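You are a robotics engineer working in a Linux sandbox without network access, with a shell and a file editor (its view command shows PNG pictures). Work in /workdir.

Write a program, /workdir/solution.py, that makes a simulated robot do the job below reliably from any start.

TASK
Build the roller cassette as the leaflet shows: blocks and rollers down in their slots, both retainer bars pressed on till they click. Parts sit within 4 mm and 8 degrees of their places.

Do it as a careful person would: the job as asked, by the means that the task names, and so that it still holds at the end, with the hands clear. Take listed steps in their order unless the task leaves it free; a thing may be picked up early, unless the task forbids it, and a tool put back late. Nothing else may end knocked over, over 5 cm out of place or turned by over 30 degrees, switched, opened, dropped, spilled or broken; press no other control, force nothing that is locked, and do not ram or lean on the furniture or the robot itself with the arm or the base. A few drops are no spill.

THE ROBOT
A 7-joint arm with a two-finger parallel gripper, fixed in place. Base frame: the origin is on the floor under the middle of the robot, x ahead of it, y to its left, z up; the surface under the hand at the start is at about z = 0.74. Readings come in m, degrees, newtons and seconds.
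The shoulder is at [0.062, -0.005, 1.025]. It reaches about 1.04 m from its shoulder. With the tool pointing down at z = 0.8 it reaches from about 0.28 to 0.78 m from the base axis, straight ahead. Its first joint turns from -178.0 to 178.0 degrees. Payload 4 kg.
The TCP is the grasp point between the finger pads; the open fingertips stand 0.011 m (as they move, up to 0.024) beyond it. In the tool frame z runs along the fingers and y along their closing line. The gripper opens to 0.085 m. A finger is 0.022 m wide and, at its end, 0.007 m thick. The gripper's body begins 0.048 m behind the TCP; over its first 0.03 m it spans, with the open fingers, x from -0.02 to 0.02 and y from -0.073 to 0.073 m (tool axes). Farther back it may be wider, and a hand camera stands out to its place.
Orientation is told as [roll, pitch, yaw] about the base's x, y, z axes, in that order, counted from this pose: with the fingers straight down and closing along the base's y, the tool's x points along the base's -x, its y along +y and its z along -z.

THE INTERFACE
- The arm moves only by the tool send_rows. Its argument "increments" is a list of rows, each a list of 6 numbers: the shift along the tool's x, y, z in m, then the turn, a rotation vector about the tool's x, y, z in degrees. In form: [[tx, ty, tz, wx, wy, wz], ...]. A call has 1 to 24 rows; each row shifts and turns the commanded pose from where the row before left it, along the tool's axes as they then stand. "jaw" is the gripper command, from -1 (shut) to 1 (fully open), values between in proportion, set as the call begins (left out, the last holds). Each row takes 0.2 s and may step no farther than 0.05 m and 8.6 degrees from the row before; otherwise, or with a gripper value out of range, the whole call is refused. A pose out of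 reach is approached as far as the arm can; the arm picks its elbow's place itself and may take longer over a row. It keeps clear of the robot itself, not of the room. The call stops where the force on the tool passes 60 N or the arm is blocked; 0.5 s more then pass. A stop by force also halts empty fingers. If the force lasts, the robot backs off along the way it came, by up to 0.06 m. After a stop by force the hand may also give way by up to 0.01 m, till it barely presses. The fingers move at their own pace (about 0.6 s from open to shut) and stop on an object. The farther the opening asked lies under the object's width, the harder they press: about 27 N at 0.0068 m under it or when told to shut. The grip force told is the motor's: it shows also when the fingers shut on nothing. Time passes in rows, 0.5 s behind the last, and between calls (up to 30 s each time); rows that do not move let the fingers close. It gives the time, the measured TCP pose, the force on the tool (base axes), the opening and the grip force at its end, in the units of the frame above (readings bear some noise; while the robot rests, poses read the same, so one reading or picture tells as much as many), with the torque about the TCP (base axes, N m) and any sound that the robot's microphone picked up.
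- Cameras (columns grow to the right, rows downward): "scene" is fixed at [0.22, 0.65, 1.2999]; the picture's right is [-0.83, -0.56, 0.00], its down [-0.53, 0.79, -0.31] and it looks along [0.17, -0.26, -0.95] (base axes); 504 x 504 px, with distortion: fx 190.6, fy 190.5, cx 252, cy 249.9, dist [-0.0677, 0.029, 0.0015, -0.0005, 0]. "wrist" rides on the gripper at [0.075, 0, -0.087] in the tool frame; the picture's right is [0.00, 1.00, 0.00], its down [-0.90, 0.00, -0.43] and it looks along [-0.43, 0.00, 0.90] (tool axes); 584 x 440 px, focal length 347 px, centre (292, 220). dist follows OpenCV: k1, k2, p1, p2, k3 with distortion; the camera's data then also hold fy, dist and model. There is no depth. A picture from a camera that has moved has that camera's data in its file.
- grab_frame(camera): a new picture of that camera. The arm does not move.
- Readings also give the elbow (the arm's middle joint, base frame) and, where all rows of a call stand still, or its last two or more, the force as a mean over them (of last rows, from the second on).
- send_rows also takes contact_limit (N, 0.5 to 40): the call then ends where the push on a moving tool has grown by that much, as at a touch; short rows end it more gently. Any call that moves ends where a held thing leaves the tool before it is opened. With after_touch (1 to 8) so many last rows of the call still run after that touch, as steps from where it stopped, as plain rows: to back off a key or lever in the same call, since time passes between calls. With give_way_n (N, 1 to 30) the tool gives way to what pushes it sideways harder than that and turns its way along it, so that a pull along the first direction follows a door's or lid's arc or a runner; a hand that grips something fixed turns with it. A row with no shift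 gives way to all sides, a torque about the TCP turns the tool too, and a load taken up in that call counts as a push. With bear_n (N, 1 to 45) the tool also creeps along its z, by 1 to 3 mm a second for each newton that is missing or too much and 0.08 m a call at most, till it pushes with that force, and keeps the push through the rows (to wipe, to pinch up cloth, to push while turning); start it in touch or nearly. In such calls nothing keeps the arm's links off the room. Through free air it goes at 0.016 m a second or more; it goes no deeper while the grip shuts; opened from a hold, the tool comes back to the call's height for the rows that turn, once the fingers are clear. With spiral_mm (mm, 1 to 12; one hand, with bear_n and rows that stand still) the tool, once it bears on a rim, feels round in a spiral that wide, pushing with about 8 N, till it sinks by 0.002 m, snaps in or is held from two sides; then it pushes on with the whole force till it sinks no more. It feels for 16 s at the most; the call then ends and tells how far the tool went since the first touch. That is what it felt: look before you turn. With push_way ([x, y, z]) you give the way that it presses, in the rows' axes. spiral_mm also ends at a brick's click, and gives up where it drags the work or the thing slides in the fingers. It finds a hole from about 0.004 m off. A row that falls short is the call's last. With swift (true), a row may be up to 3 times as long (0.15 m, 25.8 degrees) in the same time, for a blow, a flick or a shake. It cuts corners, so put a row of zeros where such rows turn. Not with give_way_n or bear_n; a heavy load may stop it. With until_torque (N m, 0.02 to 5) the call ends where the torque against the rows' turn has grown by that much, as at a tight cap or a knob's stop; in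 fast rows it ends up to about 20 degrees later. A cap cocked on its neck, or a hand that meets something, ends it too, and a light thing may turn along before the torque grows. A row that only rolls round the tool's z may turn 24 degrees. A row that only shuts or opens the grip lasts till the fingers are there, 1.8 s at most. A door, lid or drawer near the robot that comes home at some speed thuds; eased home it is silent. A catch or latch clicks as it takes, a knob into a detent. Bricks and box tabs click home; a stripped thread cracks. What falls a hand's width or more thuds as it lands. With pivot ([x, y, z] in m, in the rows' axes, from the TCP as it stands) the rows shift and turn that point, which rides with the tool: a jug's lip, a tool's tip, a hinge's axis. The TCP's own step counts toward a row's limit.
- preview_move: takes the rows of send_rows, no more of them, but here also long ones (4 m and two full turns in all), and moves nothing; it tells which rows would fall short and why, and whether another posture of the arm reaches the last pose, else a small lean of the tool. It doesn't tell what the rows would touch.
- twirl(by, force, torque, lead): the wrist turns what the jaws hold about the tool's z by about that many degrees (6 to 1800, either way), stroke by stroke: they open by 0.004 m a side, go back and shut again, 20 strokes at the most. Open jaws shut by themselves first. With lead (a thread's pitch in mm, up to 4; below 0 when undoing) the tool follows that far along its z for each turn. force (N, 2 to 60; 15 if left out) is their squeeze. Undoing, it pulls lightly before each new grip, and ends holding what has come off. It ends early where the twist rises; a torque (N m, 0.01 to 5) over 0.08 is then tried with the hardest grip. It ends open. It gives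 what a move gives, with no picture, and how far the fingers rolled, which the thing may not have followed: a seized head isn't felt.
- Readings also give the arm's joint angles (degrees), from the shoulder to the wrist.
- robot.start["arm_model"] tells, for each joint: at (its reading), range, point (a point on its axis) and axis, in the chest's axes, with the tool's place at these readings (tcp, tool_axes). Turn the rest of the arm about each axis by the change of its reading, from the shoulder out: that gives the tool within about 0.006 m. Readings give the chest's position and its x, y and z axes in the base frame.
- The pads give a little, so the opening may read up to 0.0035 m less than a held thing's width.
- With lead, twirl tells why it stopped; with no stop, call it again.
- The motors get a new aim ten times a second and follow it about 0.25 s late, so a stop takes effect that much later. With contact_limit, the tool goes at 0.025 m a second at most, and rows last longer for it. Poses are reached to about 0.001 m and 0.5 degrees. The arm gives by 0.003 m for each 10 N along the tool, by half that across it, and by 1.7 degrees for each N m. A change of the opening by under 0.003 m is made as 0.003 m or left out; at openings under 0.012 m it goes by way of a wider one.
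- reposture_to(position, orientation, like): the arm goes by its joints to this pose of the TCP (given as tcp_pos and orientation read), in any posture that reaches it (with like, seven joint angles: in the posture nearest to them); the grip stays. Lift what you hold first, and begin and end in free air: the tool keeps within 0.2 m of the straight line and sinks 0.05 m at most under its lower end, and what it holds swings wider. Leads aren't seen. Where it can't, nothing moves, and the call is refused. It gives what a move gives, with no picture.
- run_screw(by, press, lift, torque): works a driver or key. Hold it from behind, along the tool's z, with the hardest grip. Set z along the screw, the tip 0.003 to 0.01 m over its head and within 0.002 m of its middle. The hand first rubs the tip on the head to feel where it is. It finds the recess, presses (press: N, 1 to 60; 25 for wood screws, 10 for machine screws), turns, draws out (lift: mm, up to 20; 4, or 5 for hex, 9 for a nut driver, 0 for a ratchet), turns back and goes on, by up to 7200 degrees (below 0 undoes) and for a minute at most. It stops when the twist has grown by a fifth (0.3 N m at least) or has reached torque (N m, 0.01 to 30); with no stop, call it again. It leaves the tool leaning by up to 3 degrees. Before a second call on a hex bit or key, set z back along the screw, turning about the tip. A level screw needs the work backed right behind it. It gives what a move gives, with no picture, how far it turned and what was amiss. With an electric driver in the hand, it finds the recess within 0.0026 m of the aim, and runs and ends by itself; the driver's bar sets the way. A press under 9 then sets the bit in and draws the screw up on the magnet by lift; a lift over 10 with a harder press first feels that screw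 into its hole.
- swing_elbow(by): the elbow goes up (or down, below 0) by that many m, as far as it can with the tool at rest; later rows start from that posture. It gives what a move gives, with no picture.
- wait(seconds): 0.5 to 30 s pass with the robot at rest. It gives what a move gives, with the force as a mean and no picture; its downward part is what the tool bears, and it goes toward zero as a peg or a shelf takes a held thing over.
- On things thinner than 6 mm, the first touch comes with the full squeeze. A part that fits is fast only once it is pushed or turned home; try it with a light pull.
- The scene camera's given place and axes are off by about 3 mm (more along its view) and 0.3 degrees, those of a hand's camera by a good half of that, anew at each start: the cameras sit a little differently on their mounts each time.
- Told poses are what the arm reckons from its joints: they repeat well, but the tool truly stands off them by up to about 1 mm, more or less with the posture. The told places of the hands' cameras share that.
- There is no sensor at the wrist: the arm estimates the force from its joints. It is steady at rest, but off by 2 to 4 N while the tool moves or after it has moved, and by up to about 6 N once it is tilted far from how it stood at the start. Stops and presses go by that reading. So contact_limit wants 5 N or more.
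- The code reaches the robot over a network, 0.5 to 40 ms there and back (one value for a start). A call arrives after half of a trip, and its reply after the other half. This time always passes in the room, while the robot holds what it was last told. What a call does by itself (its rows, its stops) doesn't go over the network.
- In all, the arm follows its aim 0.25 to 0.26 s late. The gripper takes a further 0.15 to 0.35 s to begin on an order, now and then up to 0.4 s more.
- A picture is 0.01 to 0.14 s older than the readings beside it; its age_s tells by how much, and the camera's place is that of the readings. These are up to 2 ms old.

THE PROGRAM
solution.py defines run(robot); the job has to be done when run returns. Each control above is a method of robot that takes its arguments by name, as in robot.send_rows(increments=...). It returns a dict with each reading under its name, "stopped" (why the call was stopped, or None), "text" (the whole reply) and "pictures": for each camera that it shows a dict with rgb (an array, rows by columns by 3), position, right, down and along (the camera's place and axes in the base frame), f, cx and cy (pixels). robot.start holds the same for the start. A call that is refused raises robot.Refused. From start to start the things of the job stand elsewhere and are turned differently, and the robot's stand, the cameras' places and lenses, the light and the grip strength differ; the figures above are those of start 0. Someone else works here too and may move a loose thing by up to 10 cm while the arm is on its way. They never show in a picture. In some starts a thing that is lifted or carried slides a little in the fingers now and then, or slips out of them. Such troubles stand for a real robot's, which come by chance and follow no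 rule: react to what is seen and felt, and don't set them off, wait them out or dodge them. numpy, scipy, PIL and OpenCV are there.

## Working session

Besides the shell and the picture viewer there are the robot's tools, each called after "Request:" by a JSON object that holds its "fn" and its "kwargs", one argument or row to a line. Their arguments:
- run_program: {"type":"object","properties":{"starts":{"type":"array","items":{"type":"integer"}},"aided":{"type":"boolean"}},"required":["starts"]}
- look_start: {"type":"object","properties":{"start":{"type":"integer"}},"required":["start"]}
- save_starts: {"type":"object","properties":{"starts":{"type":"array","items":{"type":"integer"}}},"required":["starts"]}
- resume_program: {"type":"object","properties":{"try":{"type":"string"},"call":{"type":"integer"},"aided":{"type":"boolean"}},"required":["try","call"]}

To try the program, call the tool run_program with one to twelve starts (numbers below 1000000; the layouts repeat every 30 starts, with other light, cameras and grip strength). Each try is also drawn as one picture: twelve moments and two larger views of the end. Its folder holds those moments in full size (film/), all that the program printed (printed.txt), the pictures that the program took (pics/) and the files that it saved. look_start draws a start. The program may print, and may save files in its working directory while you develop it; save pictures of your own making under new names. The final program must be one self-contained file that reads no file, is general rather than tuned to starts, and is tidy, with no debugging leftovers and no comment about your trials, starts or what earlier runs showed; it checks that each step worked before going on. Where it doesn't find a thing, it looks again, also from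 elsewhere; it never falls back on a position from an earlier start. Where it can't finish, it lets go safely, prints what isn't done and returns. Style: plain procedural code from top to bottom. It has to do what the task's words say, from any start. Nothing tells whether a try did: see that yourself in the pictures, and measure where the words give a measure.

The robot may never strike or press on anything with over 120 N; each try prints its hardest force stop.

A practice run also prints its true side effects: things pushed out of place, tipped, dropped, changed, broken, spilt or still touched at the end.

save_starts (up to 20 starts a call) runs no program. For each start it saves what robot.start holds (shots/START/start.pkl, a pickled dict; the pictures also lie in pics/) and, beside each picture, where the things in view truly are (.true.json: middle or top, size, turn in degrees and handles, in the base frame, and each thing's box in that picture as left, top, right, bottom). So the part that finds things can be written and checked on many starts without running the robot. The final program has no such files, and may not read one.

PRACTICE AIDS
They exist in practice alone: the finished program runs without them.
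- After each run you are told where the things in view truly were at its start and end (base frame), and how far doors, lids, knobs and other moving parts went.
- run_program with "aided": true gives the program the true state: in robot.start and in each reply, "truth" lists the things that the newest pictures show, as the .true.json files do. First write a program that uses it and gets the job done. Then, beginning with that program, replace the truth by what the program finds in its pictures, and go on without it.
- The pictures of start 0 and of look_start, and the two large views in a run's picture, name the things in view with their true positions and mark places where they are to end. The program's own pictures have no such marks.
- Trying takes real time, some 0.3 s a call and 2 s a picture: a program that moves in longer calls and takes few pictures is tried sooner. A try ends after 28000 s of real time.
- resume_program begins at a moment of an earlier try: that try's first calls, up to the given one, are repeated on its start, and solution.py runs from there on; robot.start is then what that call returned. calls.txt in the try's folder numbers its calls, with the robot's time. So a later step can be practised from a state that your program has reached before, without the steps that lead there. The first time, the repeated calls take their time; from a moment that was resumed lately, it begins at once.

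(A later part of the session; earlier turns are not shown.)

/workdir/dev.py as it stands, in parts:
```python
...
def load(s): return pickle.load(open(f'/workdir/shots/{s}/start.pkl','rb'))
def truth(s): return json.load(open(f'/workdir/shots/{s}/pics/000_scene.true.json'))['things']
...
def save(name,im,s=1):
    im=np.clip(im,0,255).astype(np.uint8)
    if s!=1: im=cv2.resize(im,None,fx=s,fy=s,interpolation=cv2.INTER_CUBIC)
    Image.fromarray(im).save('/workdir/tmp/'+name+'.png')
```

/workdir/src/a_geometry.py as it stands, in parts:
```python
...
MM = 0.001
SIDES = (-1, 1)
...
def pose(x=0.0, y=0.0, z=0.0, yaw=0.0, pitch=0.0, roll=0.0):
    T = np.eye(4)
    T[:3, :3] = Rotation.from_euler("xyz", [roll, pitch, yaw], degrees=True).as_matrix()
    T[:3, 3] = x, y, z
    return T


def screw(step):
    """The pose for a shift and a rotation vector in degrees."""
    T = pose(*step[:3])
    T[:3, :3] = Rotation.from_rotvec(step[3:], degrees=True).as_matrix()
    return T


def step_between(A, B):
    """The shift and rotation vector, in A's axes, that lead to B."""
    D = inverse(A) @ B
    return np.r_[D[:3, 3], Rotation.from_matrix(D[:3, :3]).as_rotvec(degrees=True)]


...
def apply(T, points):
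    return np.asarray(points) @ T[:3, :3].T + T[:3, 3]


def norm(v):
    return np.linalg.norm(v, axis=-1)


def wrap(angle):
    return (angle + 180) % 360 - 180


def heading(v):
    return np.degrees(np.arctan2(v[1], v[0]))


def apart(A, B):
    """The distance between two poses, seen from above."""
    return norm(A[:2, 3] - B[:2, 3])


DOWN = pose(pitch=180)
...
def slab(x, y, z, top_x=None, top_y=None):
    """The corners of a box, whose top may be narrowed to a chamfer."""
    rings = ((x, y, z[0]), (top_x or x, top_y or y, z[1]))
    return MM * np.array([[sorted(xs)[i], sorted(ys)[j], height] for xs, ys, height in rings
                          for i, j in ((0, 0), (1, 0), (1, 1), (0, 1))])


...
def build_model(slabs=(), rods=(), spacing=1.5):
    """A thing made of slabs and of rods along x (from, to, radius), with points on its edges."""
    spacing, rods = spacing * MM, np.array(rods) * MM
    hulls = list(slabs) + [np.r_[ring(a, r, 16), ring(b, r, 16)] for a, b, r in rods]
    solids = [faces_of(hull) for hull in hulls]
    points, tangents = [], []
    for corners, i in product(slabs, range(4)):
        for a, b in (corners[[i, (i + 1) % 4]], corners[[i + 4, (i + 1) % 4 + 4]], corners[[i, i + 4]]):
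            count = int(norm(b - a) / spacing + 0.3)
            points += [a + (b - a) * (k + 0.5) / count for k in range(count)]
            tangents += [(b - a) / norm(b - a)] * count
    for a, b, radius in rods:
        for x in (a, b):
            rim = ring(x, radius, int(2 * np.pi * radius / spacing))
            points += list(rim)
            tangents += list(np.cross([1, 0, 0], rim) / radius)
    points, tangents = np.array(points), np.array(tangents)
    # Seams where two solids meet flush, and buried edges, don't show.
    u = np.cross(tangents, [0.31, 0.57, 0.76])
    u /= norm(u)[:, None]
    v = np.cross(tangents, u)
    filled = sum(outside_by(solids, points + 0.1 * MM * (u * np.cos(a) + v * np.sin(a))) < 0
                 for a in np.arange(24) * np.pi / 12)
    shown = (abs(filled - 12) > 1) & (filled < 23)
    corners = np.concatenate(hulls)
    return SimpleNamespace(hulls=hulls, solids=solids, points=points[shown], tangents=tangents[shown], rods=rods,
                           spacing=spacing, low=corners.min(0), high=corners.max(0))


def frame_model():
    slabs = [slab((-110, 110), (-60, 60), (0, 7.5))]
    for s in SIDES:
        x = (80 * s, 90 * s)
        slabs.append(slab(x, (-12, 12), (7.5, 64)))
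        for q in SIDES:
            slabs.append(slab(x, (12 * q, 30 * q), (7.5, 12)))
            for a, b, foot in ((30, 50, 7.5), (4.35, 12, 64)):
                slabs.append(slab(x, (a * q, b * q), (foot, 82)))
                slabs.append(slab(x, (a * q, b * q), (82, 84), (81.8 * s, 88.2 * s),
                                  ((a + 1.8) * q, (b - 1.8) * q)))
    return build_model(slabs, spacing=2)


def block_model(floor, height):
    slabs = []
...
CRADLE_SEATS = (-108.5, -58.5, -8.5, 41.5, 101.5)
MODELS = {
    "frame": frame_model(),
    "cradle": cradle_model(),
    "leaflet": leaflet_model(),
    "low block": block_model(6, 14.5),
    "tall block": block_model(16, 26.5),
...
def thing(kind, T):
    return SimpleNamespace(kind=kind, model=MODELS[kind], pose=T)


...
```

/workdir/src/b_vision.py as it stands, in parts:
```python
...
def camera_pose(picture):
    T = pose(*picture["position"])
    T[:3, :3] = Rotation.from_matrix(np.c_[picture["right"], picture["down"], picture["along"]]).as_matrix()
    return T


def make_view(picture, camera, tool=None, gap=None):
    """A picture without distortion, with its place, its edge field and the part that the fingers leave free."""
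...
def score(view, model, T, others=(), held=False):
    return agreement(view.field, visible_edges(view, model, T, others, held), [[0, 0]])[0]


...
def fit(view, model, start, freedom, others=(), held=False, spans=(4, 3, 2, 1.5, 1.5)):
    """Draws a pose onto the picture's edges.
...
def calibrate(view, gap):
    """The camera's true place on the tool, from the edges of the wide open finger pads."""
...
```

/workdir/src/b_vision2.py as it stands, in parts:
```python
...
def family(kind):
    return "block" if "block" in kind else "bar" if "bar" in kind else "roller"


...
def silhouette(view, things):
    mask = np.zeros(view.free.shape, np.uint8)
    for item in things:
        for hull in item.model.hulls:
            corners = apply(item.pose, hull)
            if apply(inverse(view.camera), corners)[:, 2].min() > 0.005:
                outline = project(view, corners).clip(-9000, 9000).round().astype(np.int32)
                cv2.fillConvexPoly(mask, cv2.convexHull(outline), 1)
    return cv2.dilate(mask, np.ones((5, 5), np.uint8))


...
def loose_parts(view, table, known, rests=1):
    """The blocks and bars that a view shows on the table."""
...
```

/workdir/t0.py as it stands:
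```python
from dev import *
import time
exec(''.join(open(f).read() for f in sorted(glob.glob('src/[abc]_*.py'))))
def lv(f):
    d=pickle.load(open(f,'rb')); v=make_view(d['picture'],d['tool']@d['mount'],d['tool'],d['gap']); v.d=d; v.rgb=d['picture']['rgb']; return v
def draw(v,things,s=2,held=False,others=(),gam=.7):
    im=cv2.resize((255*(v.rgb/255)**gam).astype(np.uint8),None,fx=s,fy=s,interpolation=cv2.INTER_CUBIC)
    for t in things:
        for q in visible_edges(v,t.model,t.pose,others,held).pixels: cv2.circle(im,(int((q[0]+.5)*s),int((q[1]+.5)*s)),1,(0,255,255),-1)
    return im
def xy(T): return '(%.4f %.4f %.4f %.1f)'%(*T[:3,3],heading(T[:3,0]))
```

```bash
cd /workdir && cat > t3.py <<'EOF'
from t0 import *
import sys
L=pickle.load(open('tmp/large.pkl','rb'))
for s in (0,1,5,6,8,12,18,22):
    V=[lv(f'runs/008_start{s}/v{k+1:03d}.pkl') for k in range(4)]; T=truth(s)
    known=[thing('frame',L[s]['frame']),thing('cradle',L[s]['cradle'])]
    for y,k in zip(CRADLE_SEATS,('metal roller','rubber roller','metal roller','rubber roller','adhesive roll')):
        known.append(thing(k,L[s]['cradle']@pose(0,y*MM,.030)))
    t=time.time(); print('start',s)
    hit=set()
    for i,v in enumerate(V):
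        for p in loose_parts(v,.74,known):
            d=[norm(p.pose[:2,3]-t_['centre'][:2]) for t_ in T]; j=int(np.argmin(d))
            ok=d[j]<.012 and T[j]['name'].split()[0]==p.kind.split()[0] 
            if ok: hit.add(j)
            print('  ',i,p.kind[:4],'q%.2f'%p.quality,np.round(p.size).astype(int),(T[j]['name'],round(d[j]*1e3,1),round(wrap(2*(heading(p.pose[:3,0])-T[j]['yaw']))/2)) if d[j]<.012 else 'FALSE',end=';')
        print()
    print(' found',len(hit),'time',round(time.time()-t,1))
EOF
python t3.py 2>&1 | sed 's/np.float64//g' | head -80; python -c "
from dev import *
print([ (t['name'],t.get('centre')) for t in truth(0)])"
```

```text
start 0
   0 low  q0.06 [17 44] FALSE;   0 low  q0.03 [18 42] FALSE;   0 tall q0.57 [28 31] ('tall bearing block', (7.4), 60);   0 tall q0.21 [19 55] FALSE;   0 reta q0.39 [20 70] FALSE;
   1 low  q0.47 [26 30] ('low bearing block', (0.8), -1);   1 low  q0.04 [36 47] FALSE;   1 low  q0.16 [20 33] FALSE;   1 low  q0.18 [51 58] FALSE;   1 low  q0.02 [20 57] FALSE;   1 low  q0.27 [10 16] FALSE;   1 tall q0.61 [25 31] ('tall bearing block', (6.1), -24);   1 tall q0.50 [24 48] ('tall bearing block', (0.3), 1);   1 tall q0.46 [10 25] FALSE;   1 reta q0.58 [ 34 104] ('retainer bar', (0.7), 0);   1 reta q0.40 [13 83] FALSE;
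   2 low  q0.53 [21 27] ('low bearing block', (0.4), 1);   2 low  q0.48 [25 27] ('low bearing block', (0.7), 0);   2 low  q0.58 [25 27] ('low bearing block', (0.2), 1);   2 low  q0.63 [24 27] ('low bearing block', (0.3), -1);   2 low  q0.12 [23 53] FALSE;   2 low  q0.16 [10 26] FALSE;   2 low  q0.04 [ 9 27] FALSE;   2 tall q0.52 [28 56] ('tall bearing block', (0.7), 0);   2 tall q0.55 [38 39] ('tall bearing block', (0.6), 0);   2 tall q0.57 [28 34] ('tall bearing block', (0.5), 1);   2 tall q0.62 [31 35] ('tall bearing block', (0.4), 0);   2 tall q0.46 [ 9 51] FALSE;   2 tall q0.32 [27 35] FALSE;   2 tall q0.29 [11 40] FALSE;   2 reta q0.66 [ 26 101] ('retainer bar', (0.3), 0);   2 reta q0.46 [21 78] FALSE;   2 reta q0.64 [21 76] FALSE;   2 reta q0.14 [36 68] FALSE;   2 reta q0.30 [29 66] FALSE;   2 reta q0.15 [ 36 127] FALSE;
   3 low  q0.04 [11 22] FALSE;   3 low  q0.05 [11 33] FALSE;   3 low  q0.58 [21 27] ('low bearing block', (0.1), 0);   3 low  q0.11 [23 39] FALSE;   3 low  q0.60 [24 26] ('low bearing block', (0.9), 0);   3 low  q0.64 [20 27] ('low bearing block', (0.1), 0);   3 low  q0.68 [19 26] ('low bearing block', (0.6), 0);   3 low  q0.09 [17 23] FALSE;   3 low  q0.07 [10 41] FALSE;   3 low  q0.04 [16 49] FALSE;   3 tall q0.57 [26 36] ('tall bearing block', (0.2), -1);   3 tall q0.64 [28 29] ('tall bearing block', (0.6), 0);   3 tall q0.66 [23 34] ('tall bearing block', (0.5), 0);   3 reta q0.42 [11 87] FALSE;   3 reta q0.71 [23 99] ('retainer bar', (0.7), 0);   3 reta q0.32 [33 64] FALSE;
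 found 10 time 16.8
start 1
   0 low  q0.39 [23 29] ('low bearing block', (2.4), 2);   0 low  q0.14 [16 34] FALSE;   0 low  q0.27 [20 25] FALSE;   0 low  q0.11 [28 53] FALSE;   0 low  q0.04 [15 38] FALSE;   0 low  q0.01 [12 37] FALSE;   0 reta q0.38 [38 87] FALSE;
   1 low  q0.32 [25 28] ('low bearing block', (2.6), -1);   1 low  q0.51 [22 29] ('low bearing block', (1.5), 1);   1 low  q0.15 [17 25] FALSE;   1 tall q0.50 [31 52] ('tall bearing block', (2.3), 1);   1 tall q0.47 [30 61] ('tall bearing block', (1.6), 0);   1 tall q0.40 [16 49] ('tall bearing block', (0.2), 7);   1 tall q0.26 [17 51] FALSE;   1 reta q0.06 [ 33 134] FALSE;
   2 low  q0.11 [26 44] FALSE;   2 low  q0.36 [26 30] ('low bearing block', (3.3), 0);   2 low  q0.47 [23 29] ('low bearing block', (2.1), 1);   2 low  q0.57 [21 29] ('low bearing block', (1.1), -1);   2 low  q0.39 [19 26] FALSE;   2 low  q0.20 [ 9 25] FALSE;   2 tall q0.46 [27 51] ('tall bearing block', (2.6), -2);   2 tall q0.50 [31 44] ('tall bearing block', (2.7), 0);   2 tall q0.50 [33 41] ('tall bearing block', (2.3), 0);   2 tall q0.51 [23 37] ('tall bearing block', (1.9), -1);   2 tall q0.31 [12 29] FALSE;   2 tall q0.29 [18 23] FALSE;   2 tall q0.30 [ 9 18] FALSE;   2 tall q0.26 [15 26] FALSE;   2 reta q0.73 [ 18 106] ('retainer bar', (5.5), 0);   2 reta q0.57 [ 29 102] ('retainer bar', (4.3), 0);   2 reta q0.39 [25 72] FALSE;
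   3 low  q0.04 [23 37] FALSE;   3 low  q0.08 [10 23] FALSE;   3 low  q0.05 [13 20] FALSE;   3 low  q0.55 [20 29] ('low bearing block', (1.9), -1);   3 low  q0.11 [27 53] FALSE;   3 low  q0.55 [21 29] ('low bearing block', (1.9), 0);   3 low  q0.18 [13 49] FALSE;   3 low  q0.68 [20 27] ('low bearing block', (1.0), 0);   3 low  q0.05 [15 50] FALSE;   3 tall q0.54 [28 36] ('tall bearing block', (1.4), -2);   3 tall q0.55 [28 29] ('tall bearing block', (1.8), 1);   3 tall q0.57 [27 30] ('tall bearing block', (1.7), 0);   3 tall q0.57 [23 27] ('tall bearing block', (1.4), 0);   3 reta q0.76 [ 20 103] ('retainer bar', (2.7), 0);   3 reta q0.69 [ 21 102] ('retainer bar', (2.8), 2);
 found 10 time 15.6
start 5
   0 low  q0.03 [35 48] FALSE;   0 low  q0.34 [15 39] FALSE;   0 low  q0.30 [ 9 32] FALSE;   0 low  q0.05 [13 40] FALSE;   0 low  q0.07 [23 45] FALSE;   0 tall q0.29 [25 26] FALSE;   0 tall q0.47 [22 53] ('tall bearing block', (1.7), -1);   0 reta q0.30 [ 40 104] FALSE;
   1 low  q0.38 [28 33] ('low bearing block', (5.2), -1);   1 low  q0.45 [20 28] ('low bearing block', (4.1), 1);   1 low  q0.42 [27 28] ('low bearing block', (2.2), 1);   1 low  q0.25 [34 47] FALSE;   1 low  q0.04 [34 40] FALSE;   1 low  q0.17 [50 53] FALSE;   1 tall q0.48 [31 54] ('tall bearing block', (3.2), 0);   1 tall q0.44 [35 44] ('tall bearing block', (2.5), 2);   1 tall q0.50 [32 39] ('tall bearing block', (2.5), -2);   1 tall q0.22 [12 36] FALSE;   1 tall q0.53 [28 33] ('tall bearing block', (0.9), 0);   1 reta q0.52 [30 98] ('retainer bar', (8.7), -7);   1 reta q0.57 [ 27 106] ('retainer bar', (6.3), -5);
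   2 low  q0.27 [21 29] ('low bearing block', (2.7), 26);   2 low  q0.42 [24 28] ('low bearing block', (4.0), 1);   2 low  q0.04 [21 25] FALSE;   2 low  q0.19 [15 23] FALSE;   2 low  q0.08 [25 41] FALSE;   2 low  q0.60 [22 28] ('low bearing block', (1.2), 0);   2 low  q0.14 [11 31] FALSE;   2 low  q0.62 [24 28] ('low bearing block', (2.6), -1);   2 low  q0.06 [18 47] FALSE;   2 tall q0.55 [31 31] ('tall bearing block', (2.2), 0);   2 tall q0.54 [30 33] ('tall bearing block', (2.1), 1);   2 tall q0.57 [24 27] ('tall bearing block', (1.8), 0);   2 tall q0.60 [20 27] ('tall bearing block', (0.8), 0);   2 reta q0.61 [ 24 103] ('retainer bar', (4.4), 2);   2 reta q0.77 [ 20 104] ('retainer bar', (4.5), 0);   2 reta q0.29 [11 63] FALSE;   2 reta q0.28 [ 43 103] FALSE;   2 reta q0.13 [ 33 128] FALSE;
   3 low  q0.03 [23 58] FALSE;   3 low  q0.53 [22 28] ('low bearing block', (2.6), -1);   3 low  q0.16 [15 23] FALSE;   3 low  q0.59 [22 28] ('low bearing block', (1.6), 0);   3 low  q0.17 [13 55] FALSE;   3 low  q0.16 [33 51] FALSE;   3 tall q0.65 [15 20] ('tall bearing block', (0.5), 0);   3 tall q0.65 [17 21] ('tall bearing block', (1.1), 0);   3 reta q0.86 [ 18 100] ('retainer bar', (2.5), 0);   3 reta q0.71 [21 98] ('retainer bar', (1.9), 1);   3 reta q0.35 [ 44 103] FALSE;   3 reta q0.06 [ 33 135] FALSE;
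 found 10 time 16.5
start 6
   0 low  q0.06 [20 56] FALSE;   0 low  q0.50 [24 28] ('low bearing block', (2.1), 0);   0 low  q0.38 [10 20] FALSE;   0 low  q0.14 [14 21] FALSE;   0 low  q0.28 [31 32] FALSE;   0 low  q0.14 [12 45] FALSE;   0 low  q0.35 [10 21] FALSE;   0 reta q0.45 [17 68] FALSE;
   1 low  q0.61 [20 29] ('low bearing block', (1.9), 1);   1 low  q0.61 [23 27] ('low bearing block', (1.7), 0);   1 tall q0.58 [28 53] ('tall bearing block', (2.9), -3);   1 reta q0.35 [24 67] FALSE;   1 reta q0.57 [ 36 104] ('retainer bar', (5.0), -1);   1 reta q0.21 [35 72] FALSE;   1 reta q0.58 [ 29 102] ('retainer bar', (3.6), 0);   1 reta q0.40 [13 90] FALSE;
   2 low  q0.52 [24 35] ('low bearing block', (2.2), 0);   2 low  q0.13 [40 60] FALSE;   2 low  q0.63 [20 28] ('low bearing block', (1.0), 0);   2 low  q0.04 [22 41] FALSE;   2 tall q0.51 [34 44] ('tall bearing block', (1.7), 0);   2 tall q0.62 [30 39] ('tall bearing block', (1.8), -1);   2 tall q0.58 [29 37] ('tall bearing block', (1.5), 0);   2 tall q0.60 [25 37] ('tall bearing block', (1.8), -1);   2 tall q0.26 [16 29] FALSE;   2 reta q0.61 [ 29 100] ('retainer bar', (3.0), -1);   2 reta q0.66 [ 26 100] ('retainer bar', (2.4), -2);   2 reta q0.34 [33 74] FALSE;   2 reta q0.13 [ 30 106] FALSE;
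   3 low  q0.48 [21 27] ('low bearing block', (2.0), 0);   3 low  q0.26 [18 43] FALSE;   3 low  q0.56 [21 28] ('low bearing block', (1.9), 1);   3 low  q0.16 [24 30] FALSE;   3 low  q0.25 [16 31] FALSE;   3 tall q0.63 [29 32] ('tall bearing block', (1.7), 0);   3 tall q0.67 [23 28] ('tall bearing block', (1.4), -2);   3 tall q0.64 [27 28] ('tall bearing block', (1.1), 0);   3 tall q0.67 [20 27] ('tall bearing block', (1.7), -1);   3 reta q0.77 [ 23 100] ('retainer bar', (1.6), -1);   3 reta q0.33 [29 62] FALSE;   3 reta q0.01 [34 98] FALSE;
 found 10 time 13.8
start 8
   0 low  q0.44 [19 27] ('low bearing block', (1.2), -1);   0 low  q0.16 [20 59] FALSE;   0 low  q0.13 [13 42] FALSE;   0 low  q0.03 [17 29] FALSE;   0 low  q0.36 [10 22] FALSE;   0 reta q0.39 [14 88] FALSE;   0 reta q0.45 [16 63] FALSE;
   1 low  q0.47 [28 34] ('low bearing block', (0.2), 1);   1 low  q0.51 [25 28] ('low bearing block', (0.9), -1);   1 low  q0.04 [36 40] FALSE;   1 low  q0.22 [13 19] FALSE;   1 tall q0.52 [30 58] ('tall bearing block', (0.7), 1);   1 tall q0.54 [30 48] ('tall bearing block', (0.7), 0);   1 tall q0.53 [24 49] ('tall bearing block', (0.3), 1);   1 tall q0.16 [21 38] FALSE;   1 reta q0.51 [29 99] ('retainer bar', (2.0), 0);
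   2 low  q0.43 [25 30] ('low bearing block', (1.7), 0);   2 low  q0.37 [23 27] ('low bearing block', (2.1), 1);   2 low  q0.52 [21 28] ('low bearing block', (0.8), 0);   2 low  q0.11 [42 59] FALSE;   2 low  q0.08 [14 20] FALSE;   2 low  q0.64 [22 28] ('low bearing block', (1.3), 0);   2 tall q0.51 [32 60] ('tall bearing block', (1.3), 1);   2 tall q0.59 [30 39] ('tall bearing block', (1.2), 1);   2 tall q0.62 [23 35] ('tall bearing block', (0.5), 1);   2 tall q0.62 [28 33] ('tall bearing block', (1.0), 0);   2 reta q0.57 [ 33 103] ('retainer bar', (2.3), 0);   2 reta q0.59 [ 27 104] ('retainer bar', (1.9), 0);   2 reta q0.49 [23 75] FALSE;   2 reta q0.16 [31 99] FALSE;
   3 low  q0.53 [20 28] ('low bearing block', (0.8), 0);   3 low  q0.60 [24 30] ('low bearing block', (0.7), 1);   3 low  q0.25 [20 41] FALSE;   3 low  q0.74 [20 27] ('low bearing block', (0.6), 0);   3 low  q0.13 [35 50] FALSE;   3 low  q0.26 [13 34] FALSE;   3 tall q0.59 [34 39] ('tall bearing block', (0.8), -1);   3 tall q0.61 [25 34] ('tall bearing block', (0.5), -1);   3 reta q0.56 [ 23 102] ('retainer bar', (0.4), 0);   3 reta q0.70 [ 21 101] ('retainer bar', (0.4), 0);   3 reta q0.36 [27 61] FALSE;   3 reta q0.04 [ 34 101] FALSE;
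 found 10 time 13.8
start 12
   0 low  q0.45 [17 29] ('low bearing block', (5.9), 1);   0 low  q0.20 [17 51] FALSE;   0 low  q0.28 [ 9 32] FALSE;   0 low  q0.09 [30 59] FALSE;   0 low  q0.17 [12 39] FALSE;   0 low  q0.03 [17 37] FALSE;   0 low  q0.02 [22 38] FALSE;   0 tall q0.43 [22 45] ('tall bearing block', (10.5), -84);   0 tall q0.31 [15 49] FALSE;   0 tall q0.23 [13 24] FALSE;
   1 low  q0.15 [24 37] FALSE;   1 low  q-0.01 [16 34] FALSE;   1 low  q0.29 [13 30] ('low bearing block', (2.2), 11);   1 low  q0.51 [21 28] ('low bearing block', (3.1), 0);   1 tall q0.26 [15 19] FALSE;   1 tall q0.46 [31 57] ('tall bearing block', (5.3), 2);   1 tall q0.33 [18 36] FALSE;   1 tall q0.15 [12 47] FALSE;   1 tall q0.42 [20 44] ('tall bearing block', (2.5), 1);   1 reta q0.31 [36 76] FALSE;   1 reta q0.63 [20 74] ('retainer bar', (8.2), 3);   1 reta q0.22 [ 42 100] FALSE;
   2 low  q0.49 [20 27] ('low bearing block', (2.6), -1);   2 low  q0.52 [21 28] ('low bearing block', (3.4), 0);   2 low  q0.60 [21 28] ('low bearing block', (2.4), 0);   2 low  q0.03 [13 18] FALSE;   2 tall q0.01 [13 53] FALSE;   2 tall q0.45 [35 42] ('tall bearing block', (3.6), 0);   2 tall q0.50 [29 37] ('tall bearing block', (2.9), 1);   2 tall q0.23 [46 50] FALSE;   2 tall q0.48 [27 39] ('tall bearing block', (2.8), 1);   2 tall q0.53 [22 29] ('tall bearing block', (2.0), 1);   2 tall q0.26 [22 35] FALSE;   2 tall q0.25 [28 43] FALSE;   2 reta q0.42 [20 71] FALSE;   2 reta q0.73 [ 17 100] ('retainer bar', (1.5), 0);   2 reta q0.34 [27 72] FALSE;   2 reta q0.25 [28 69] FALSE;
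   3 low  q0.10 [11 40] FALSE;   3 low  q0.43 [21 27] ('low bearing block', (2.2), 0);   3 low  q0.10 [26 47] FALSE;   3 low  q0.59 [21 27] ('low bearing block', (2.4), 1);   3 low  q0.19 [31 57] FALSE;   3 tall q0.51 [24 34] ('tall bearing block', (1.9), 0);   3 tall q0.59 [26 28] ('tall bearing block', (1.1), 1);   3 tall q0.52 [23 30] ('tall bearing block', (1.3), -1);   3 reta q0.64 [22 99] ('retainer bar', (3.2), 2);
 found 10 time 15.4
start 18
   0 low  q0.18 [14 37] FALSE;   0 low  q0.13 [27 49] FALSE;   0 tall q0.59 [32 35] FALSE;   0 tall q0.37 [15 41] FALSE;   0 reta q0.53 [ 17 107] FALSE;   0 reta q0.16 [ 30 133] FALSE;   0 reta q0.28 [ 45 106] FALSE;
   1 low  q0.45 [22 29] ('low bearing block', (3.1), 0);   1 low  q0.03 [18 42] FALSE;   1 low  q0.02 [12 54] FALSE;   1 low  q0.20 [10 31] FALSE;   1 tall q0.13 [10 25] FALSE;   1 tall q0.36 [29 59] FALSE;   1 tall q0.33 [23 36] FALSE;   1 reta q0.49 [12 61] FALSE;   1 reta q0.24 [38 80] FALSE;   1 reta q0.41 [31 96] FALSE;   1 reta q0.33 [ 30 101] FALSE;   1 reta q0.07 [ 33 100] FALSE;
   2 low  q0.44 [26 28] ('low bearing block', (2.3), 3);   2 low  q0.57 [21 27] ('low bearing block', (1.3), 1);   2 low  q0.56 [21 28] ('low bearing block', (2.1), -1);   2 low  q0.31 [17 31] FALSE;   2 low  q0.09 [22 50] FALSE;   2 tall q0.55 [31 54] ('tall bearing block', (2.5), 1);   2 tall q0.56 [29 47] ('tall bearing block', (2.7), 1);   2 tall q0.19 [17 28] FALSE;   2 tall q0.30 [17 38] FALSE;   2 tall q0.21 [31 56] FALSE;   2 tall q0.27 [17 30] FALSE;   2 tall q0.22 [26 35] FALSE;   2 reta q0.48 [13 61] FALSE;   2 reta q0.61 [ 36 101] ('retainer bar', (1.7), 0);   2 reta q0.67 [28 99] ('retainer bar', (1.8), 0);   2 reta q0.36 [24 73] FALSE;   2 reta q0.31 [ 15 106] FALSE;
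   3 low  q0.03 [17 22] FALSE;   3 low  q0.58 [22 28] ('low bearing block', (1.5), 1);   3 low  q0.13 [30 45] FALSE;   3 low  q0.60 [22 28] ('low bearing block', (2.2), 0);   3 low  q0.69 [20 28] ('low bearing block', (2.5), 1);   3 tall q0.57 [23 51] ('tall bearing block', (3.3), 0);   3 tall q0.55 [28 35] ('tall bearing block', (1.2), -1);   3 tall q0.54 [33 34] ('tall bearing block', (2.0), 0);   3 tall q0.54 [22 34] ('tall bearing block', (1.8), 0);   3 reta q0.22 [42 68] FALSE;   3 reta q0.64 [28 99] ('retainer bar', (0.6), 0);   3 reta q0.74 [19 99] ('retainer bar', (2.6), 0);
 found 9 time 15.3
start 22
   0 low  q0.24 [34 58] FALSE;   0 low  q0.13 [32 53] FALSE;   0 low  q0.02 [10 17] FALSE;   0 low  q0.03 [18 50] FALSE;   0 tall q0.46 [25 34] FALSE;
   1 low  q0.14 [26 50] FALSE;   1 low  q0.47 [21 27] ('low bearing block', (2.6), 0);   1 low  q0.49 [27 41] ('low bearing block', (3.0), 1);   1 low  q0.18 [41 46] FALSE;   1 low  q0.03 [17 40] FALSE;   1 tall q0.52 [32 61] ('tall bearing block', (3.2), 2);   1 tall q0.45 [29 51] ('tall bearing block', (2.3), 0);   1 tall q0.19 [ 9 22] FALSE;   1 reta q0.19 [35 82] FALSE;   1 reta q0.33 [26 62] FALSE;
   2 low  q0.51 [21 28] ('low bearing block', (3.3), 0);   2 low  q0.56 [23 27] ('low bearing block', (1.8), 0);   2 low  q0.59 [26 26] ('low bearing block', (2.2), 0);   2 low  q0.56 [20 26] ('low bearing block', (1.9), 0);   2 low  q0.24 [20 28] FALSE;   2 low  q0.20 [21 55] FALSE;   2 tall q0.56 [24 47] ('tall bearing block', (2.0), 0);   2 tall q0.57 [34 39] ('tall bearing block', (2.1), 0);   2 tall q0.59 [24 33] ('tall bearing block', (1.4), 0);   2 tall q0.31 [18 40] FALSE;   2 tall q0.27 [33 57] FALSE;   2 reta q0.67 [ 21 106] ('retainer bar', (2.6), 0);   2 reta q0.83 [ 16 107] ('retainer bar', (3.5), 0);   2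 reta q0.24 [26 77] FALSE;
   3 low  q0.02 [14 21] FALSE;   3 low  q0.01 [26 50] FALSE;   3 low  q0.59 [20 26] ('low bearing block', (2.1), 0);   3 low  q0.12 [30 59] FALSE;   3 low  q0.15 [10 34] FALSE;   3 low  q0.09 [21 25] FALSE;   3 low  q0.67 [20 27] ('low bearing block', (1.1), -1);   3 low  q0.68 [20 27] ('low bearing block', (0.7), 0);   3 low  q0.71 [20 27] ('low bearing block', (1.1), -1);   3 low  q0.16 [27 40] FALSE;   3 low  q0.04 [10 61] FALSE;   3 low  q0.04 [26 51] FALSE;   3 tall q0.56 [28 42] ('tall bearing block', (1.6), 0);   3 tall q0.62 [22 34] ('tall bearing block', (0.9), 0);   3 tall q0.62 [23 28] ('tall bearing block', (0.9), 0);   3 reta q0.80 [ 18 102] ('retainer bar', (2.0), 0);   3 reta q0.67 [ 21 101] ('retainer bar', (1.1), 0);
 found 10 time 14.6
[('cassette frame', [0.376, 0.475, 0.787]), ('low bearing block', [0.767, 0.356, 0.747]), ('low bearing block', [0.751, 0.25, 0.747]), ('low bearing block', [0.634, 0.378, 0.747]), ('low bearing block', [0.508, 0.234, 0.747]), ('tall bearing block', [0.508, 0.167, 0.753]), ('tall bearing block', [0.373, 0.249, 0.753]), ('tall bearing block', [0.672, 0.188, 0.753]), ('tall bearing block', [0.542, 0.402, 0.753]), ('metal roller', [0.091, 0.557, 0.77]), ('rubber roller', [0.126, 0.593, 0.77]), ('metal roller', [0.161, 0.629, 0.77]), ('rubber roller', [0.196, 0.664, 0.77]), ('adhesive roll', [0.239, 0.707, 0.77]), ('retainer bar', [0.645, 0.452, 0.749]), ('retainer bar', [0.419, 0.168, 0.749])]
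```

```bash
cd /workdir && cat > m.py <<'EOF'
from t0 import *
import sys
fs=sys.argv[1:]
ims=[(255*(lv(f).rgb/255)**.8).astype(np.uint8) for f in fs]
while len(ims)%2: ims.append(ims[0]*0)
save('m',np.vstack([np.hstack(ims[i:i+2]) for i in range(0,len(ims),2)]))
EOF
python m.py runs/008_start5/v00{1,2,3,4}.pkl
```

```text
(no output)
```

View /workdir/tmp/m.png

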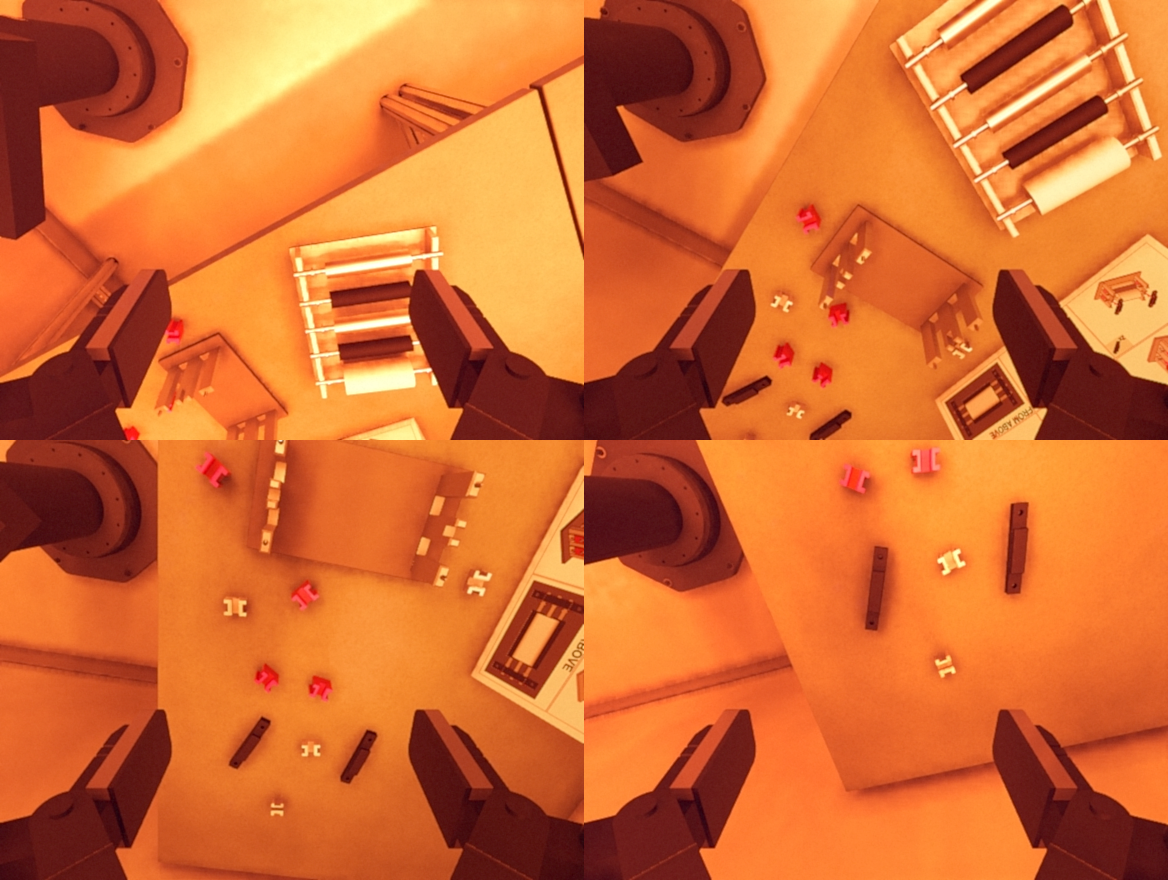

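```bash
cd /workdir && cat > t4.py <<'EOF'
from t0 import *
L=pickle.load(open('tmp/large.pkl','rb'))
ims=[]
for s in (0,1,5,6,8,12,18,22):
    T=truth(s); print(s,end=' ')
    for f in sorted(glob.glob(f'runs/008_start{s}/v*.pkl'))[4:]:
        v=lv(f); tag=v.d['tag']
        t=min([t for t in T if t['name'].split()[0]==tag.split()[0]],key=lambda t:norm(v.tool[:2,3]-t['centre'][:2]))
        kind=[k for k in MODELS if k.split()[0]==tag.split()[0]][0]
        P=pose(*t['centre'][:2],.77 if family(kind)=='roller' else .74,t['yaw'])
        F=fit(v,MODELS[kind],P,(5,5,3,.1,.1,5),spans=(5,4,3,2,1.5,1.5))
        e=step_between(P,F); et=v.tool[:3,:3].T@(F[:3,3]-P[:3,3])*1e3
        print(kind[:3],'%.1f,%.1f,%.1f q%.2f'%(et[0],et[1],-et[2],score(v,MODELS[kind],F)),end=' | ')
        if s==6: ims.append(draw(v,[thing(kind,F)],s=1))
    print()
while len(ims)%3: ims.append(ims[0]*0)
save('m',np.vstack([np.hstack(ims[i:i+3]) for i in range(0,len(ims),3)]))
EOF
python t4.py
```

```text
0 low 0.7,0.3,0.4 q0.77 | tal 0.8,0.0,-0.4 q0.81 | met 0.3,0.8,-1.4 q0.56 | rub 0.8,0.6,-0.3 q0.69 | ret -0.5,-0.3,-1.5 q0.79 | 
1 low 0.6,-1.0,0.8 q0.76 | tal 0.0,-0.5,-0.9 q0.73 | met 1.0,-0.9,-0.5 q0.47 | rub -0.2,-0.7,-3.1 q0.60 | ret -0.6,-1.0,-2.7 q0.53 | 
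5 low 1.1,-0.3,0.1 q0.77 | tal 0.6,0.2,-1.1 q0.73 | met -0.2,0.2,-3.0 q0.51 | ret -0.2,0.1,-2.9 q0.70 | 
6 low 0.7,-0.5,0.3 q0.77 | tal 0.4,-0.5,-0.5 q0.71 | met 0.9,-0.5,-1.4 q0.61 | ret 0.6,-0.3,-2.4 q0.60 | 
8 low -0.2,-0.2,-0.2 q0.77 | tal -0.4,0.3,-0.7 q0.76 | met -0.5,0.3,-1.7 q0.63 | rub 0.1,-0.3,-1.0 q0.63 | ret 0.3,0.4,-1.1 q0.76 | 
12 low 0.4,0.1,0.3 q0.68 | tal -0.3,0.0,-1.0 q0.72 | met 0.5,0.0,-1.3 q0.45 | rub 0.8,-0.2,-1.6 q0.61 | ret -0.2,0.1,-2.0 q0.62 | 
18 low 0.3,-0.6,0.9 q0.78 | tal 0.1,-0.7,0.3 q0.70 | met -0.5,0.2,-0.9 q0.54 | rub -0.3,-0.3,-2.0 q0.62 | adh 1.3,0.0,-1.6 q0.51 | ret -0.7,0.4,-1.3 q0.77 | 
22 low 0.3,-0.3,-0.5 q0.73 | tal -0.3,-0.3,-0.7 q0.78 | met 0.4,-0.6,-1.4 q0.56 | rub 1.2,0.4,-0.6 q0.68 | adh -1.1,0.2,-2.6 q0.37 | ret -0.5,-0.6,-1.9 q0.75 | 
```

View /workdir/tmp/m.png

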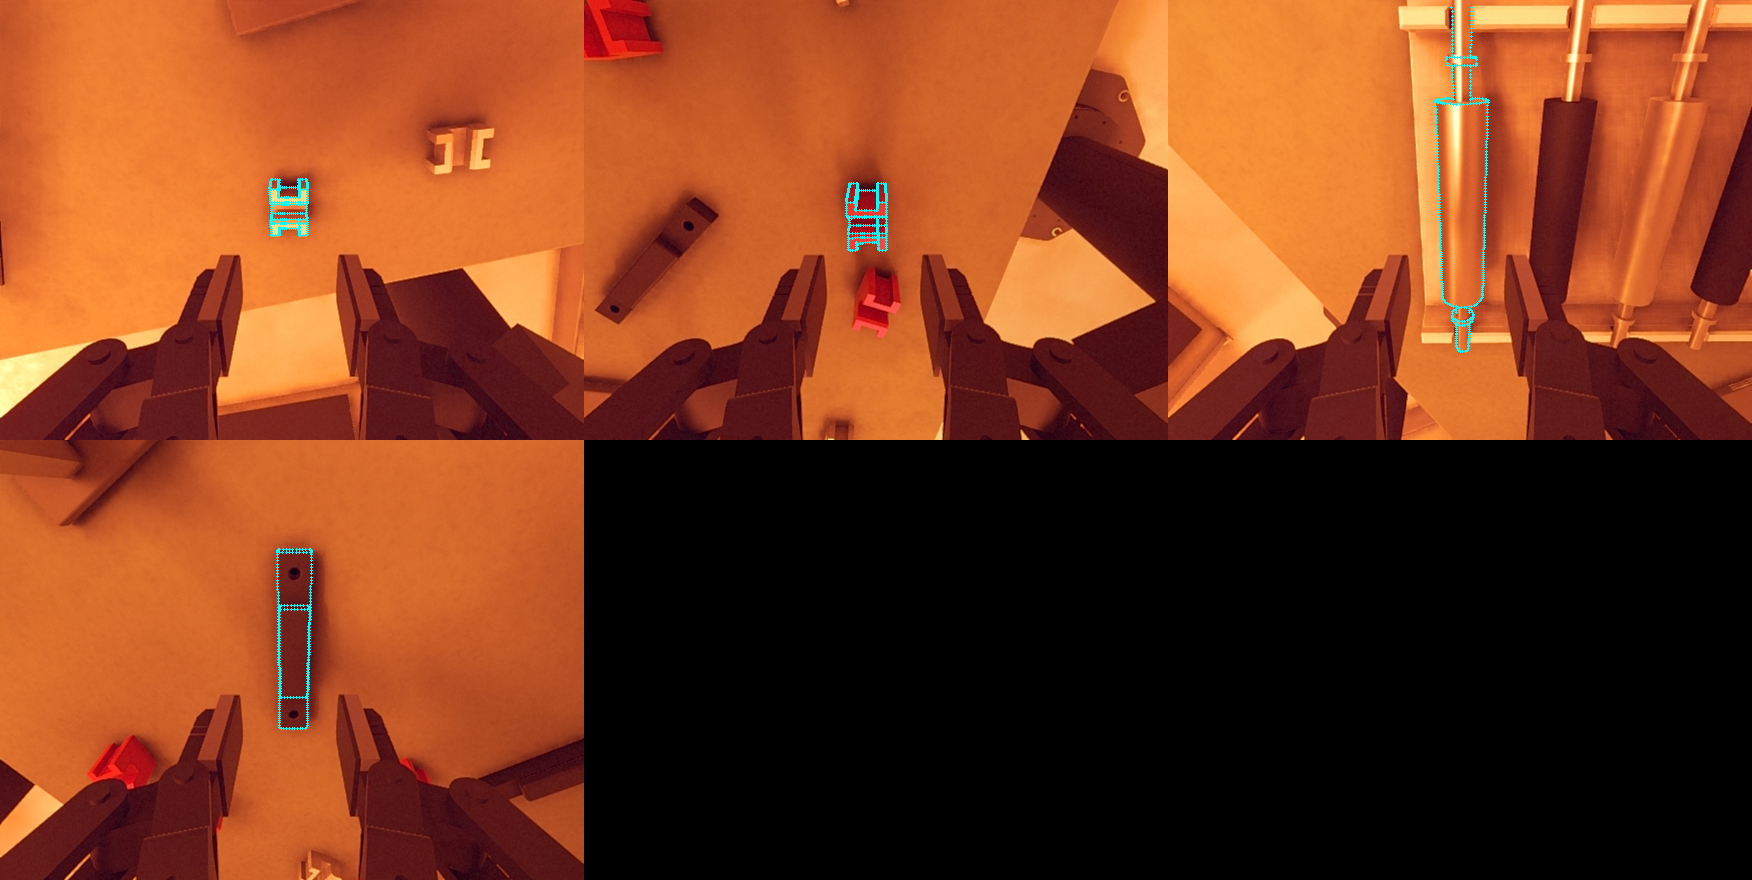

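```bash
cd /workdir && python - <<'EOF'
import re
s=open('src/a_geometry.py').read()
s=s.replace('''    return build_model(slabs, spacing=2)


def block_model''','''    model = build_model(slabs, spacing=2)
    model.bulk += [slab((82 * s, 88 * s), (37 * q, 43 * q), (84, 95)) for s, q in product(SIDES, SIDES)]
    return model


def block_model''')
s=s.replace('''    return SimpleNamespace(hulls=hulls, solids=solids, points=points[shown], tangents=tangents[shown], rods=rods,
                           spacing=spacing, low=corners.min(0), high=corners.max(0))''','''    return SimpleNamespace(bulk=hulls, solids=solids, points=points[shown], tangents=tangents[shown], rods=rods,
                           spacing=spacing, low=corners.min(0), high=corners.max(0))''')
s=s.replace('''def apart(A, B):''','''def turned(T, rotation, point):
    """The pose, turned about a point by a rotation vector in the base's axes."""
    return pose(*point) @ screw(np.r_[0, 0, 0, rotation]) @ pose(*-np.asarray(point)) @ T


def apart(A, B):''')
open('src/a_geometry.py','w').write(s)
s=open('src/b_vision2.py').read()
s=s.replace('item.model.hulls','item.model.bulk')
open('src/b_vision2.py','w').write(s)
EOF
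cat > src/c_motion.py <<'EOF'


# ---------------------------------------------------------------- moving

WRIST = 0.3095
ARM_REACH = 0.729
CARRY_HEIGHT = 0.155


class Unfinished(Exception):
    pass


def tool_pose(reading):
    roll, pitch, yaw = reading["orientation"]
    return pose(*reading["tcp_pos"], yaw, pitch, roll) @ DOWN


def bearing(job, T):
    """The direction of a pose from the shoulder."""
    return heading(T[:3, 3] - job.shoulder)


def radius(job, T):
    return norm(T[:2, 3] - job.shoulder[:2])


def stretch(job, T):
    """The distance from shoulder to wrist that a tool pose asks for."""
    return norm(apply(T, [0, 0, -WRIST]) - job.shoulder)


def twist(job, T):
    """Roughly the last joint's angle for a tool pose."""
    return wrap(heading(T[:3, 1]) + 90 - bearing(job, T))


def drawn_in(job, T, distance):
    """The pose, shifted toward the robot by some distance."""
    return pose(*(job.shoulder[:2] - T[:2, 3]) * max(distance, 0) / radius(job, T)) @ T


def within_reach(job, T):
    while stretch(job, T) > ARM_REACH and radius(job, T) > 0.3:
        T = drawn_in(job, T, max(stretch(job, T) - ARM_REACH, MM))
    return T


def leaned(job, T):
    """The pose, leaned toward the robot about the fingertips as far as is needed to reach it."""
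    axis = np.cross(T[:3, 3] - job.shoulder, [0, 0, 1])
    for _ in range(100):
        if stretch(job, T) <= ARM_REACH:
            break
        T = turned(T, 0.2 * axis / norm(axis), apply(T, [0, 0, 0.02]))
    return T


def station(job, direction, distance, height, facing):
    """A tool pose above the table, with the camera standing that far round from straight outward."""
    return pose(*job.shoulder[:2], job.table, direction) @ pose(distance, 0, height, facing) @ DOWN


def follow(job, poses, **options):
    """Sends the tool through poses, one to a row. Tells whether it got through."""
    for first in range(0, len(poses), 24):
        batch = poses[first:first + 24]
        rows = [step_between(A, B).round(6).tolist() for A, B in zip([job.aim] + batch, batch)]
        job.reading = job.robot.send_rows(increments=rows, **options)
        job.tool = tool_pose(job.reading)
        miss = step_between(batch[-1], job.tool)
        if job.reading["stopped"] or norm(miss[:3]) > 0.012 or norm(miss[3:]) > 3:
            job.aim = job.tool
            return False
        job.aim = batch[-1] @ screw(miss * [1, 1, 1, 0.4, 0.4, 0.4])
    return True


def line(A, B, stride=0.03):
    step = step_between(A, B)
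    count = int(max(norm(step[:3]) / stride, norm(step[3:]) / 7)) + 1
    return [A @ screw(step * (k + 1) / count) for k in range(count)]


def arc(job, A, B):
    """Poses round the robot from A to B, turning the way that the last joint allows."""
    joint = job.reading["joint angles"][6]
    turn = twist(job, B) - joint - wrap(twist(job, A) - joint)
    swing = wrap(bearing(job, B) - bearing(job, A))

    def swung(T, share):
        return turned(turned(T, [0, 0, turn * share], T[:3, 3]), [0, 0, swing * share], job.shoulder)

    rest = step_between(A, swung(B, -1))
    count = int(max((np.radians(abs(swing)) * 0.7 + norm(rest[:3])) / 0.04,
                    (abs(swing + turn) + norm(rest[3:])) / 7, abs(turn) / 8)) + 1
    return [swung(A @ screw(rest * (k + 1) / count), (k + 1) / count) for k in range(count)]


def move(job, T, stride=0.03, **options):
    return follow(job, line(job.aim, T, stride) + [T], **options)


def settle(job, T):
    """Goes to a pose in free air and takes up what the joints lag behind."""
    for _ in range(4):
        move(job, T, 0.02)
        miss = step_between(job.tool, T)
        if norm(miss[:3]) < 0.4 * MM and norm(miss[3:]) < 0.35:
            break


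def travel(job, T, **options):
    """Goes to a pose at a height that clears the frame, and keeps in from the leaflet on the way."""
    def raised(U):
        return within_reach(job, pose(z=max(0, job.table + CARRY_HEIGHT - U[2, 3])) @ U)

    start, end = raised(job.aim), raised(T)
    middle = [start, end]
    if apart(start, end) > 0.06 or norm(step_between(start, end)[3:]) > 30:
        middle = [drawn_in(job, U, radius(job, U) - 0.58) for U in middle]
    path = line(job.aim, start) + line(start, middle[0]) + arc(job, *middle) + line(middle[1], end) + line(end, T)
    path = [B for A, B in zip([job.aim] + path, path) if not np.allclose(A, B, atol=1e-4)]
    if follow(job, path + [T, T], **options):
        return True
    move(job, raised(job.aim))
    return False


def set_jaw(job, gap):
    """Brings the fingers to an opening, or onto what lies between them."""
    follow(job, [job.aim], jaw=jaw_for(gap))
    return job.reading["finger_gap"]


def jaw_for(gap):
    return float(np.clip(gap / 0.0428 - 1, -1, 1))


def look(job):
    picture = job.robot.grab_frame(camera="wrist")["pictures"]["wrist"]
    return make_view(picture, job.tool @ job.mount, job.tool, job.reading["finger_gap"])


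def begin(robot):
    start, picture = robot.start, robot.start["pictures"]["wrist"]
    job = SimpleNamespace(robot=robot, reading=start, tool=tool_pose(start), aim=tool_pose(start), table=0.74,
                          frame=None, cradle=None, leaflet=None, loose=[], placed=[], ground=[], held=None)
    chest = np.eye(4)
    chest[:3, :3], chest[:3, 3] = np.transpose(start["chest axes"]), start["chest position"]
    joints = start["arm_model"]["point"]
    job.shoulder = apply(chest, [joints[0][0], joints[0][1], joints[1][2]])
    view = make_view(picture, camera_pose(picture), job.tool, start["finger_gap"])
    job.mount, quality = calibrate(view, start["finger_gap"])
    return job
EOF
python - <<'EOF'
import sys; sys.path.insert(0,'/workdir')
from dev import *
for s in range(30):
    d=load(s); T=truth(s); az=lambda p: np.degrees(np.arctan2(p[1],p[0]-.06))
    f=az(T[0]['centre']); ro=[t for t in T if 'roll' in t['name']]; lo=[az(t['centre'])-f for t in T[1:] if 'roll' not in t['name']]
    print(s,'f%.0f r%.2f tcp%+.0f cr%+.0f lo%+.0f..%+.0f'%(f,np.hypot(T[0]['centre'][0]-.06,T[0]['centre'][1]),az(d['tcp_pos'])-f,az(ro[2]['centre'])-f,min(lo),max(lo)),end=' | ' if s%3<2 else '\n')
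EOF
```

```text
0 f56 r0.57 tcp-18 cr+25 lo-39..-17 | 1 f7 r0.50 tcp+2 cr+30 lo-43..+10 | 2 f55 r0.47 tcp-50 cr+26 lo-52..+9
3 f46 r0.57 tcp-30 cr+39 lo-35..+17 | 4 f59 r0.53 tcp+13 cr+24 lo-49..+16 | 5 f60 r0.63 tcp+46 cr+23 lo-41..+6
6 f62 r0.63 tcp-5 cr+22 lo-44..+13 | 7 f51 r0.51 tcp-21 cr+31 lo-53..+12 | 8 f54 r0.52 tcp+37 cr+24 lo-51..-2
9 f50 r0.54 tcp+25 cr+28 lo-39..+0 | 10 f64 r0.48 tcp-26 cr+24 lo-44..+22 | 11 f50 r0.38 tcp-32 cr+30 lo-55..-2
12 f64 r0.57 tcp+4 cr+26 lo-47..-4 | 13 f48 r0.46 tcp+36 cr+24 lo-50..-9 | 14 f33 r0.53 tcp-33 cr+40 lo-38..+15
15 f43 r0.57 tcp-18 cr+31 lo-30..+22 | 16 f54 r0.43 tcp-30 cr+27 lo-44..-5 | 17 f58 r0.51 tcp-34 cr+19 lo-53..-13
18 f13 r0.49 tcp-23 cr+30 lo-62..-20 | 19 f45 r0.62 tcp-6 cr+26 lo-39..+4 | 20 f50 r0.49 tcp+26 cr+28 lo-48..-18
21 f43 r0.55 tcp+31 cr+32 lo-39..+9 | 22 f46 r0.53 tcp-10 cr+29 lo-44..-10 | 23 f49 r0.54 tcp+30 cr+28 lo-39..-10
24 f42 r0.52 tcp+42 cr+29 lo-40..+0 | 25 f49 r0.59 tcp-22 cr+29 lo-34..+18 | 26 f66 r0.46 tcp-38 cr+22 lo-52..-8
27 f42 r0.45 tcp+10 cr+38 lo-38..+18 | 28 f54 r0.58 tcp+42 cr+24 lo-44..+12 | 29 f49 r0.45 tcp-26 cr+25 lo-45..-5
```

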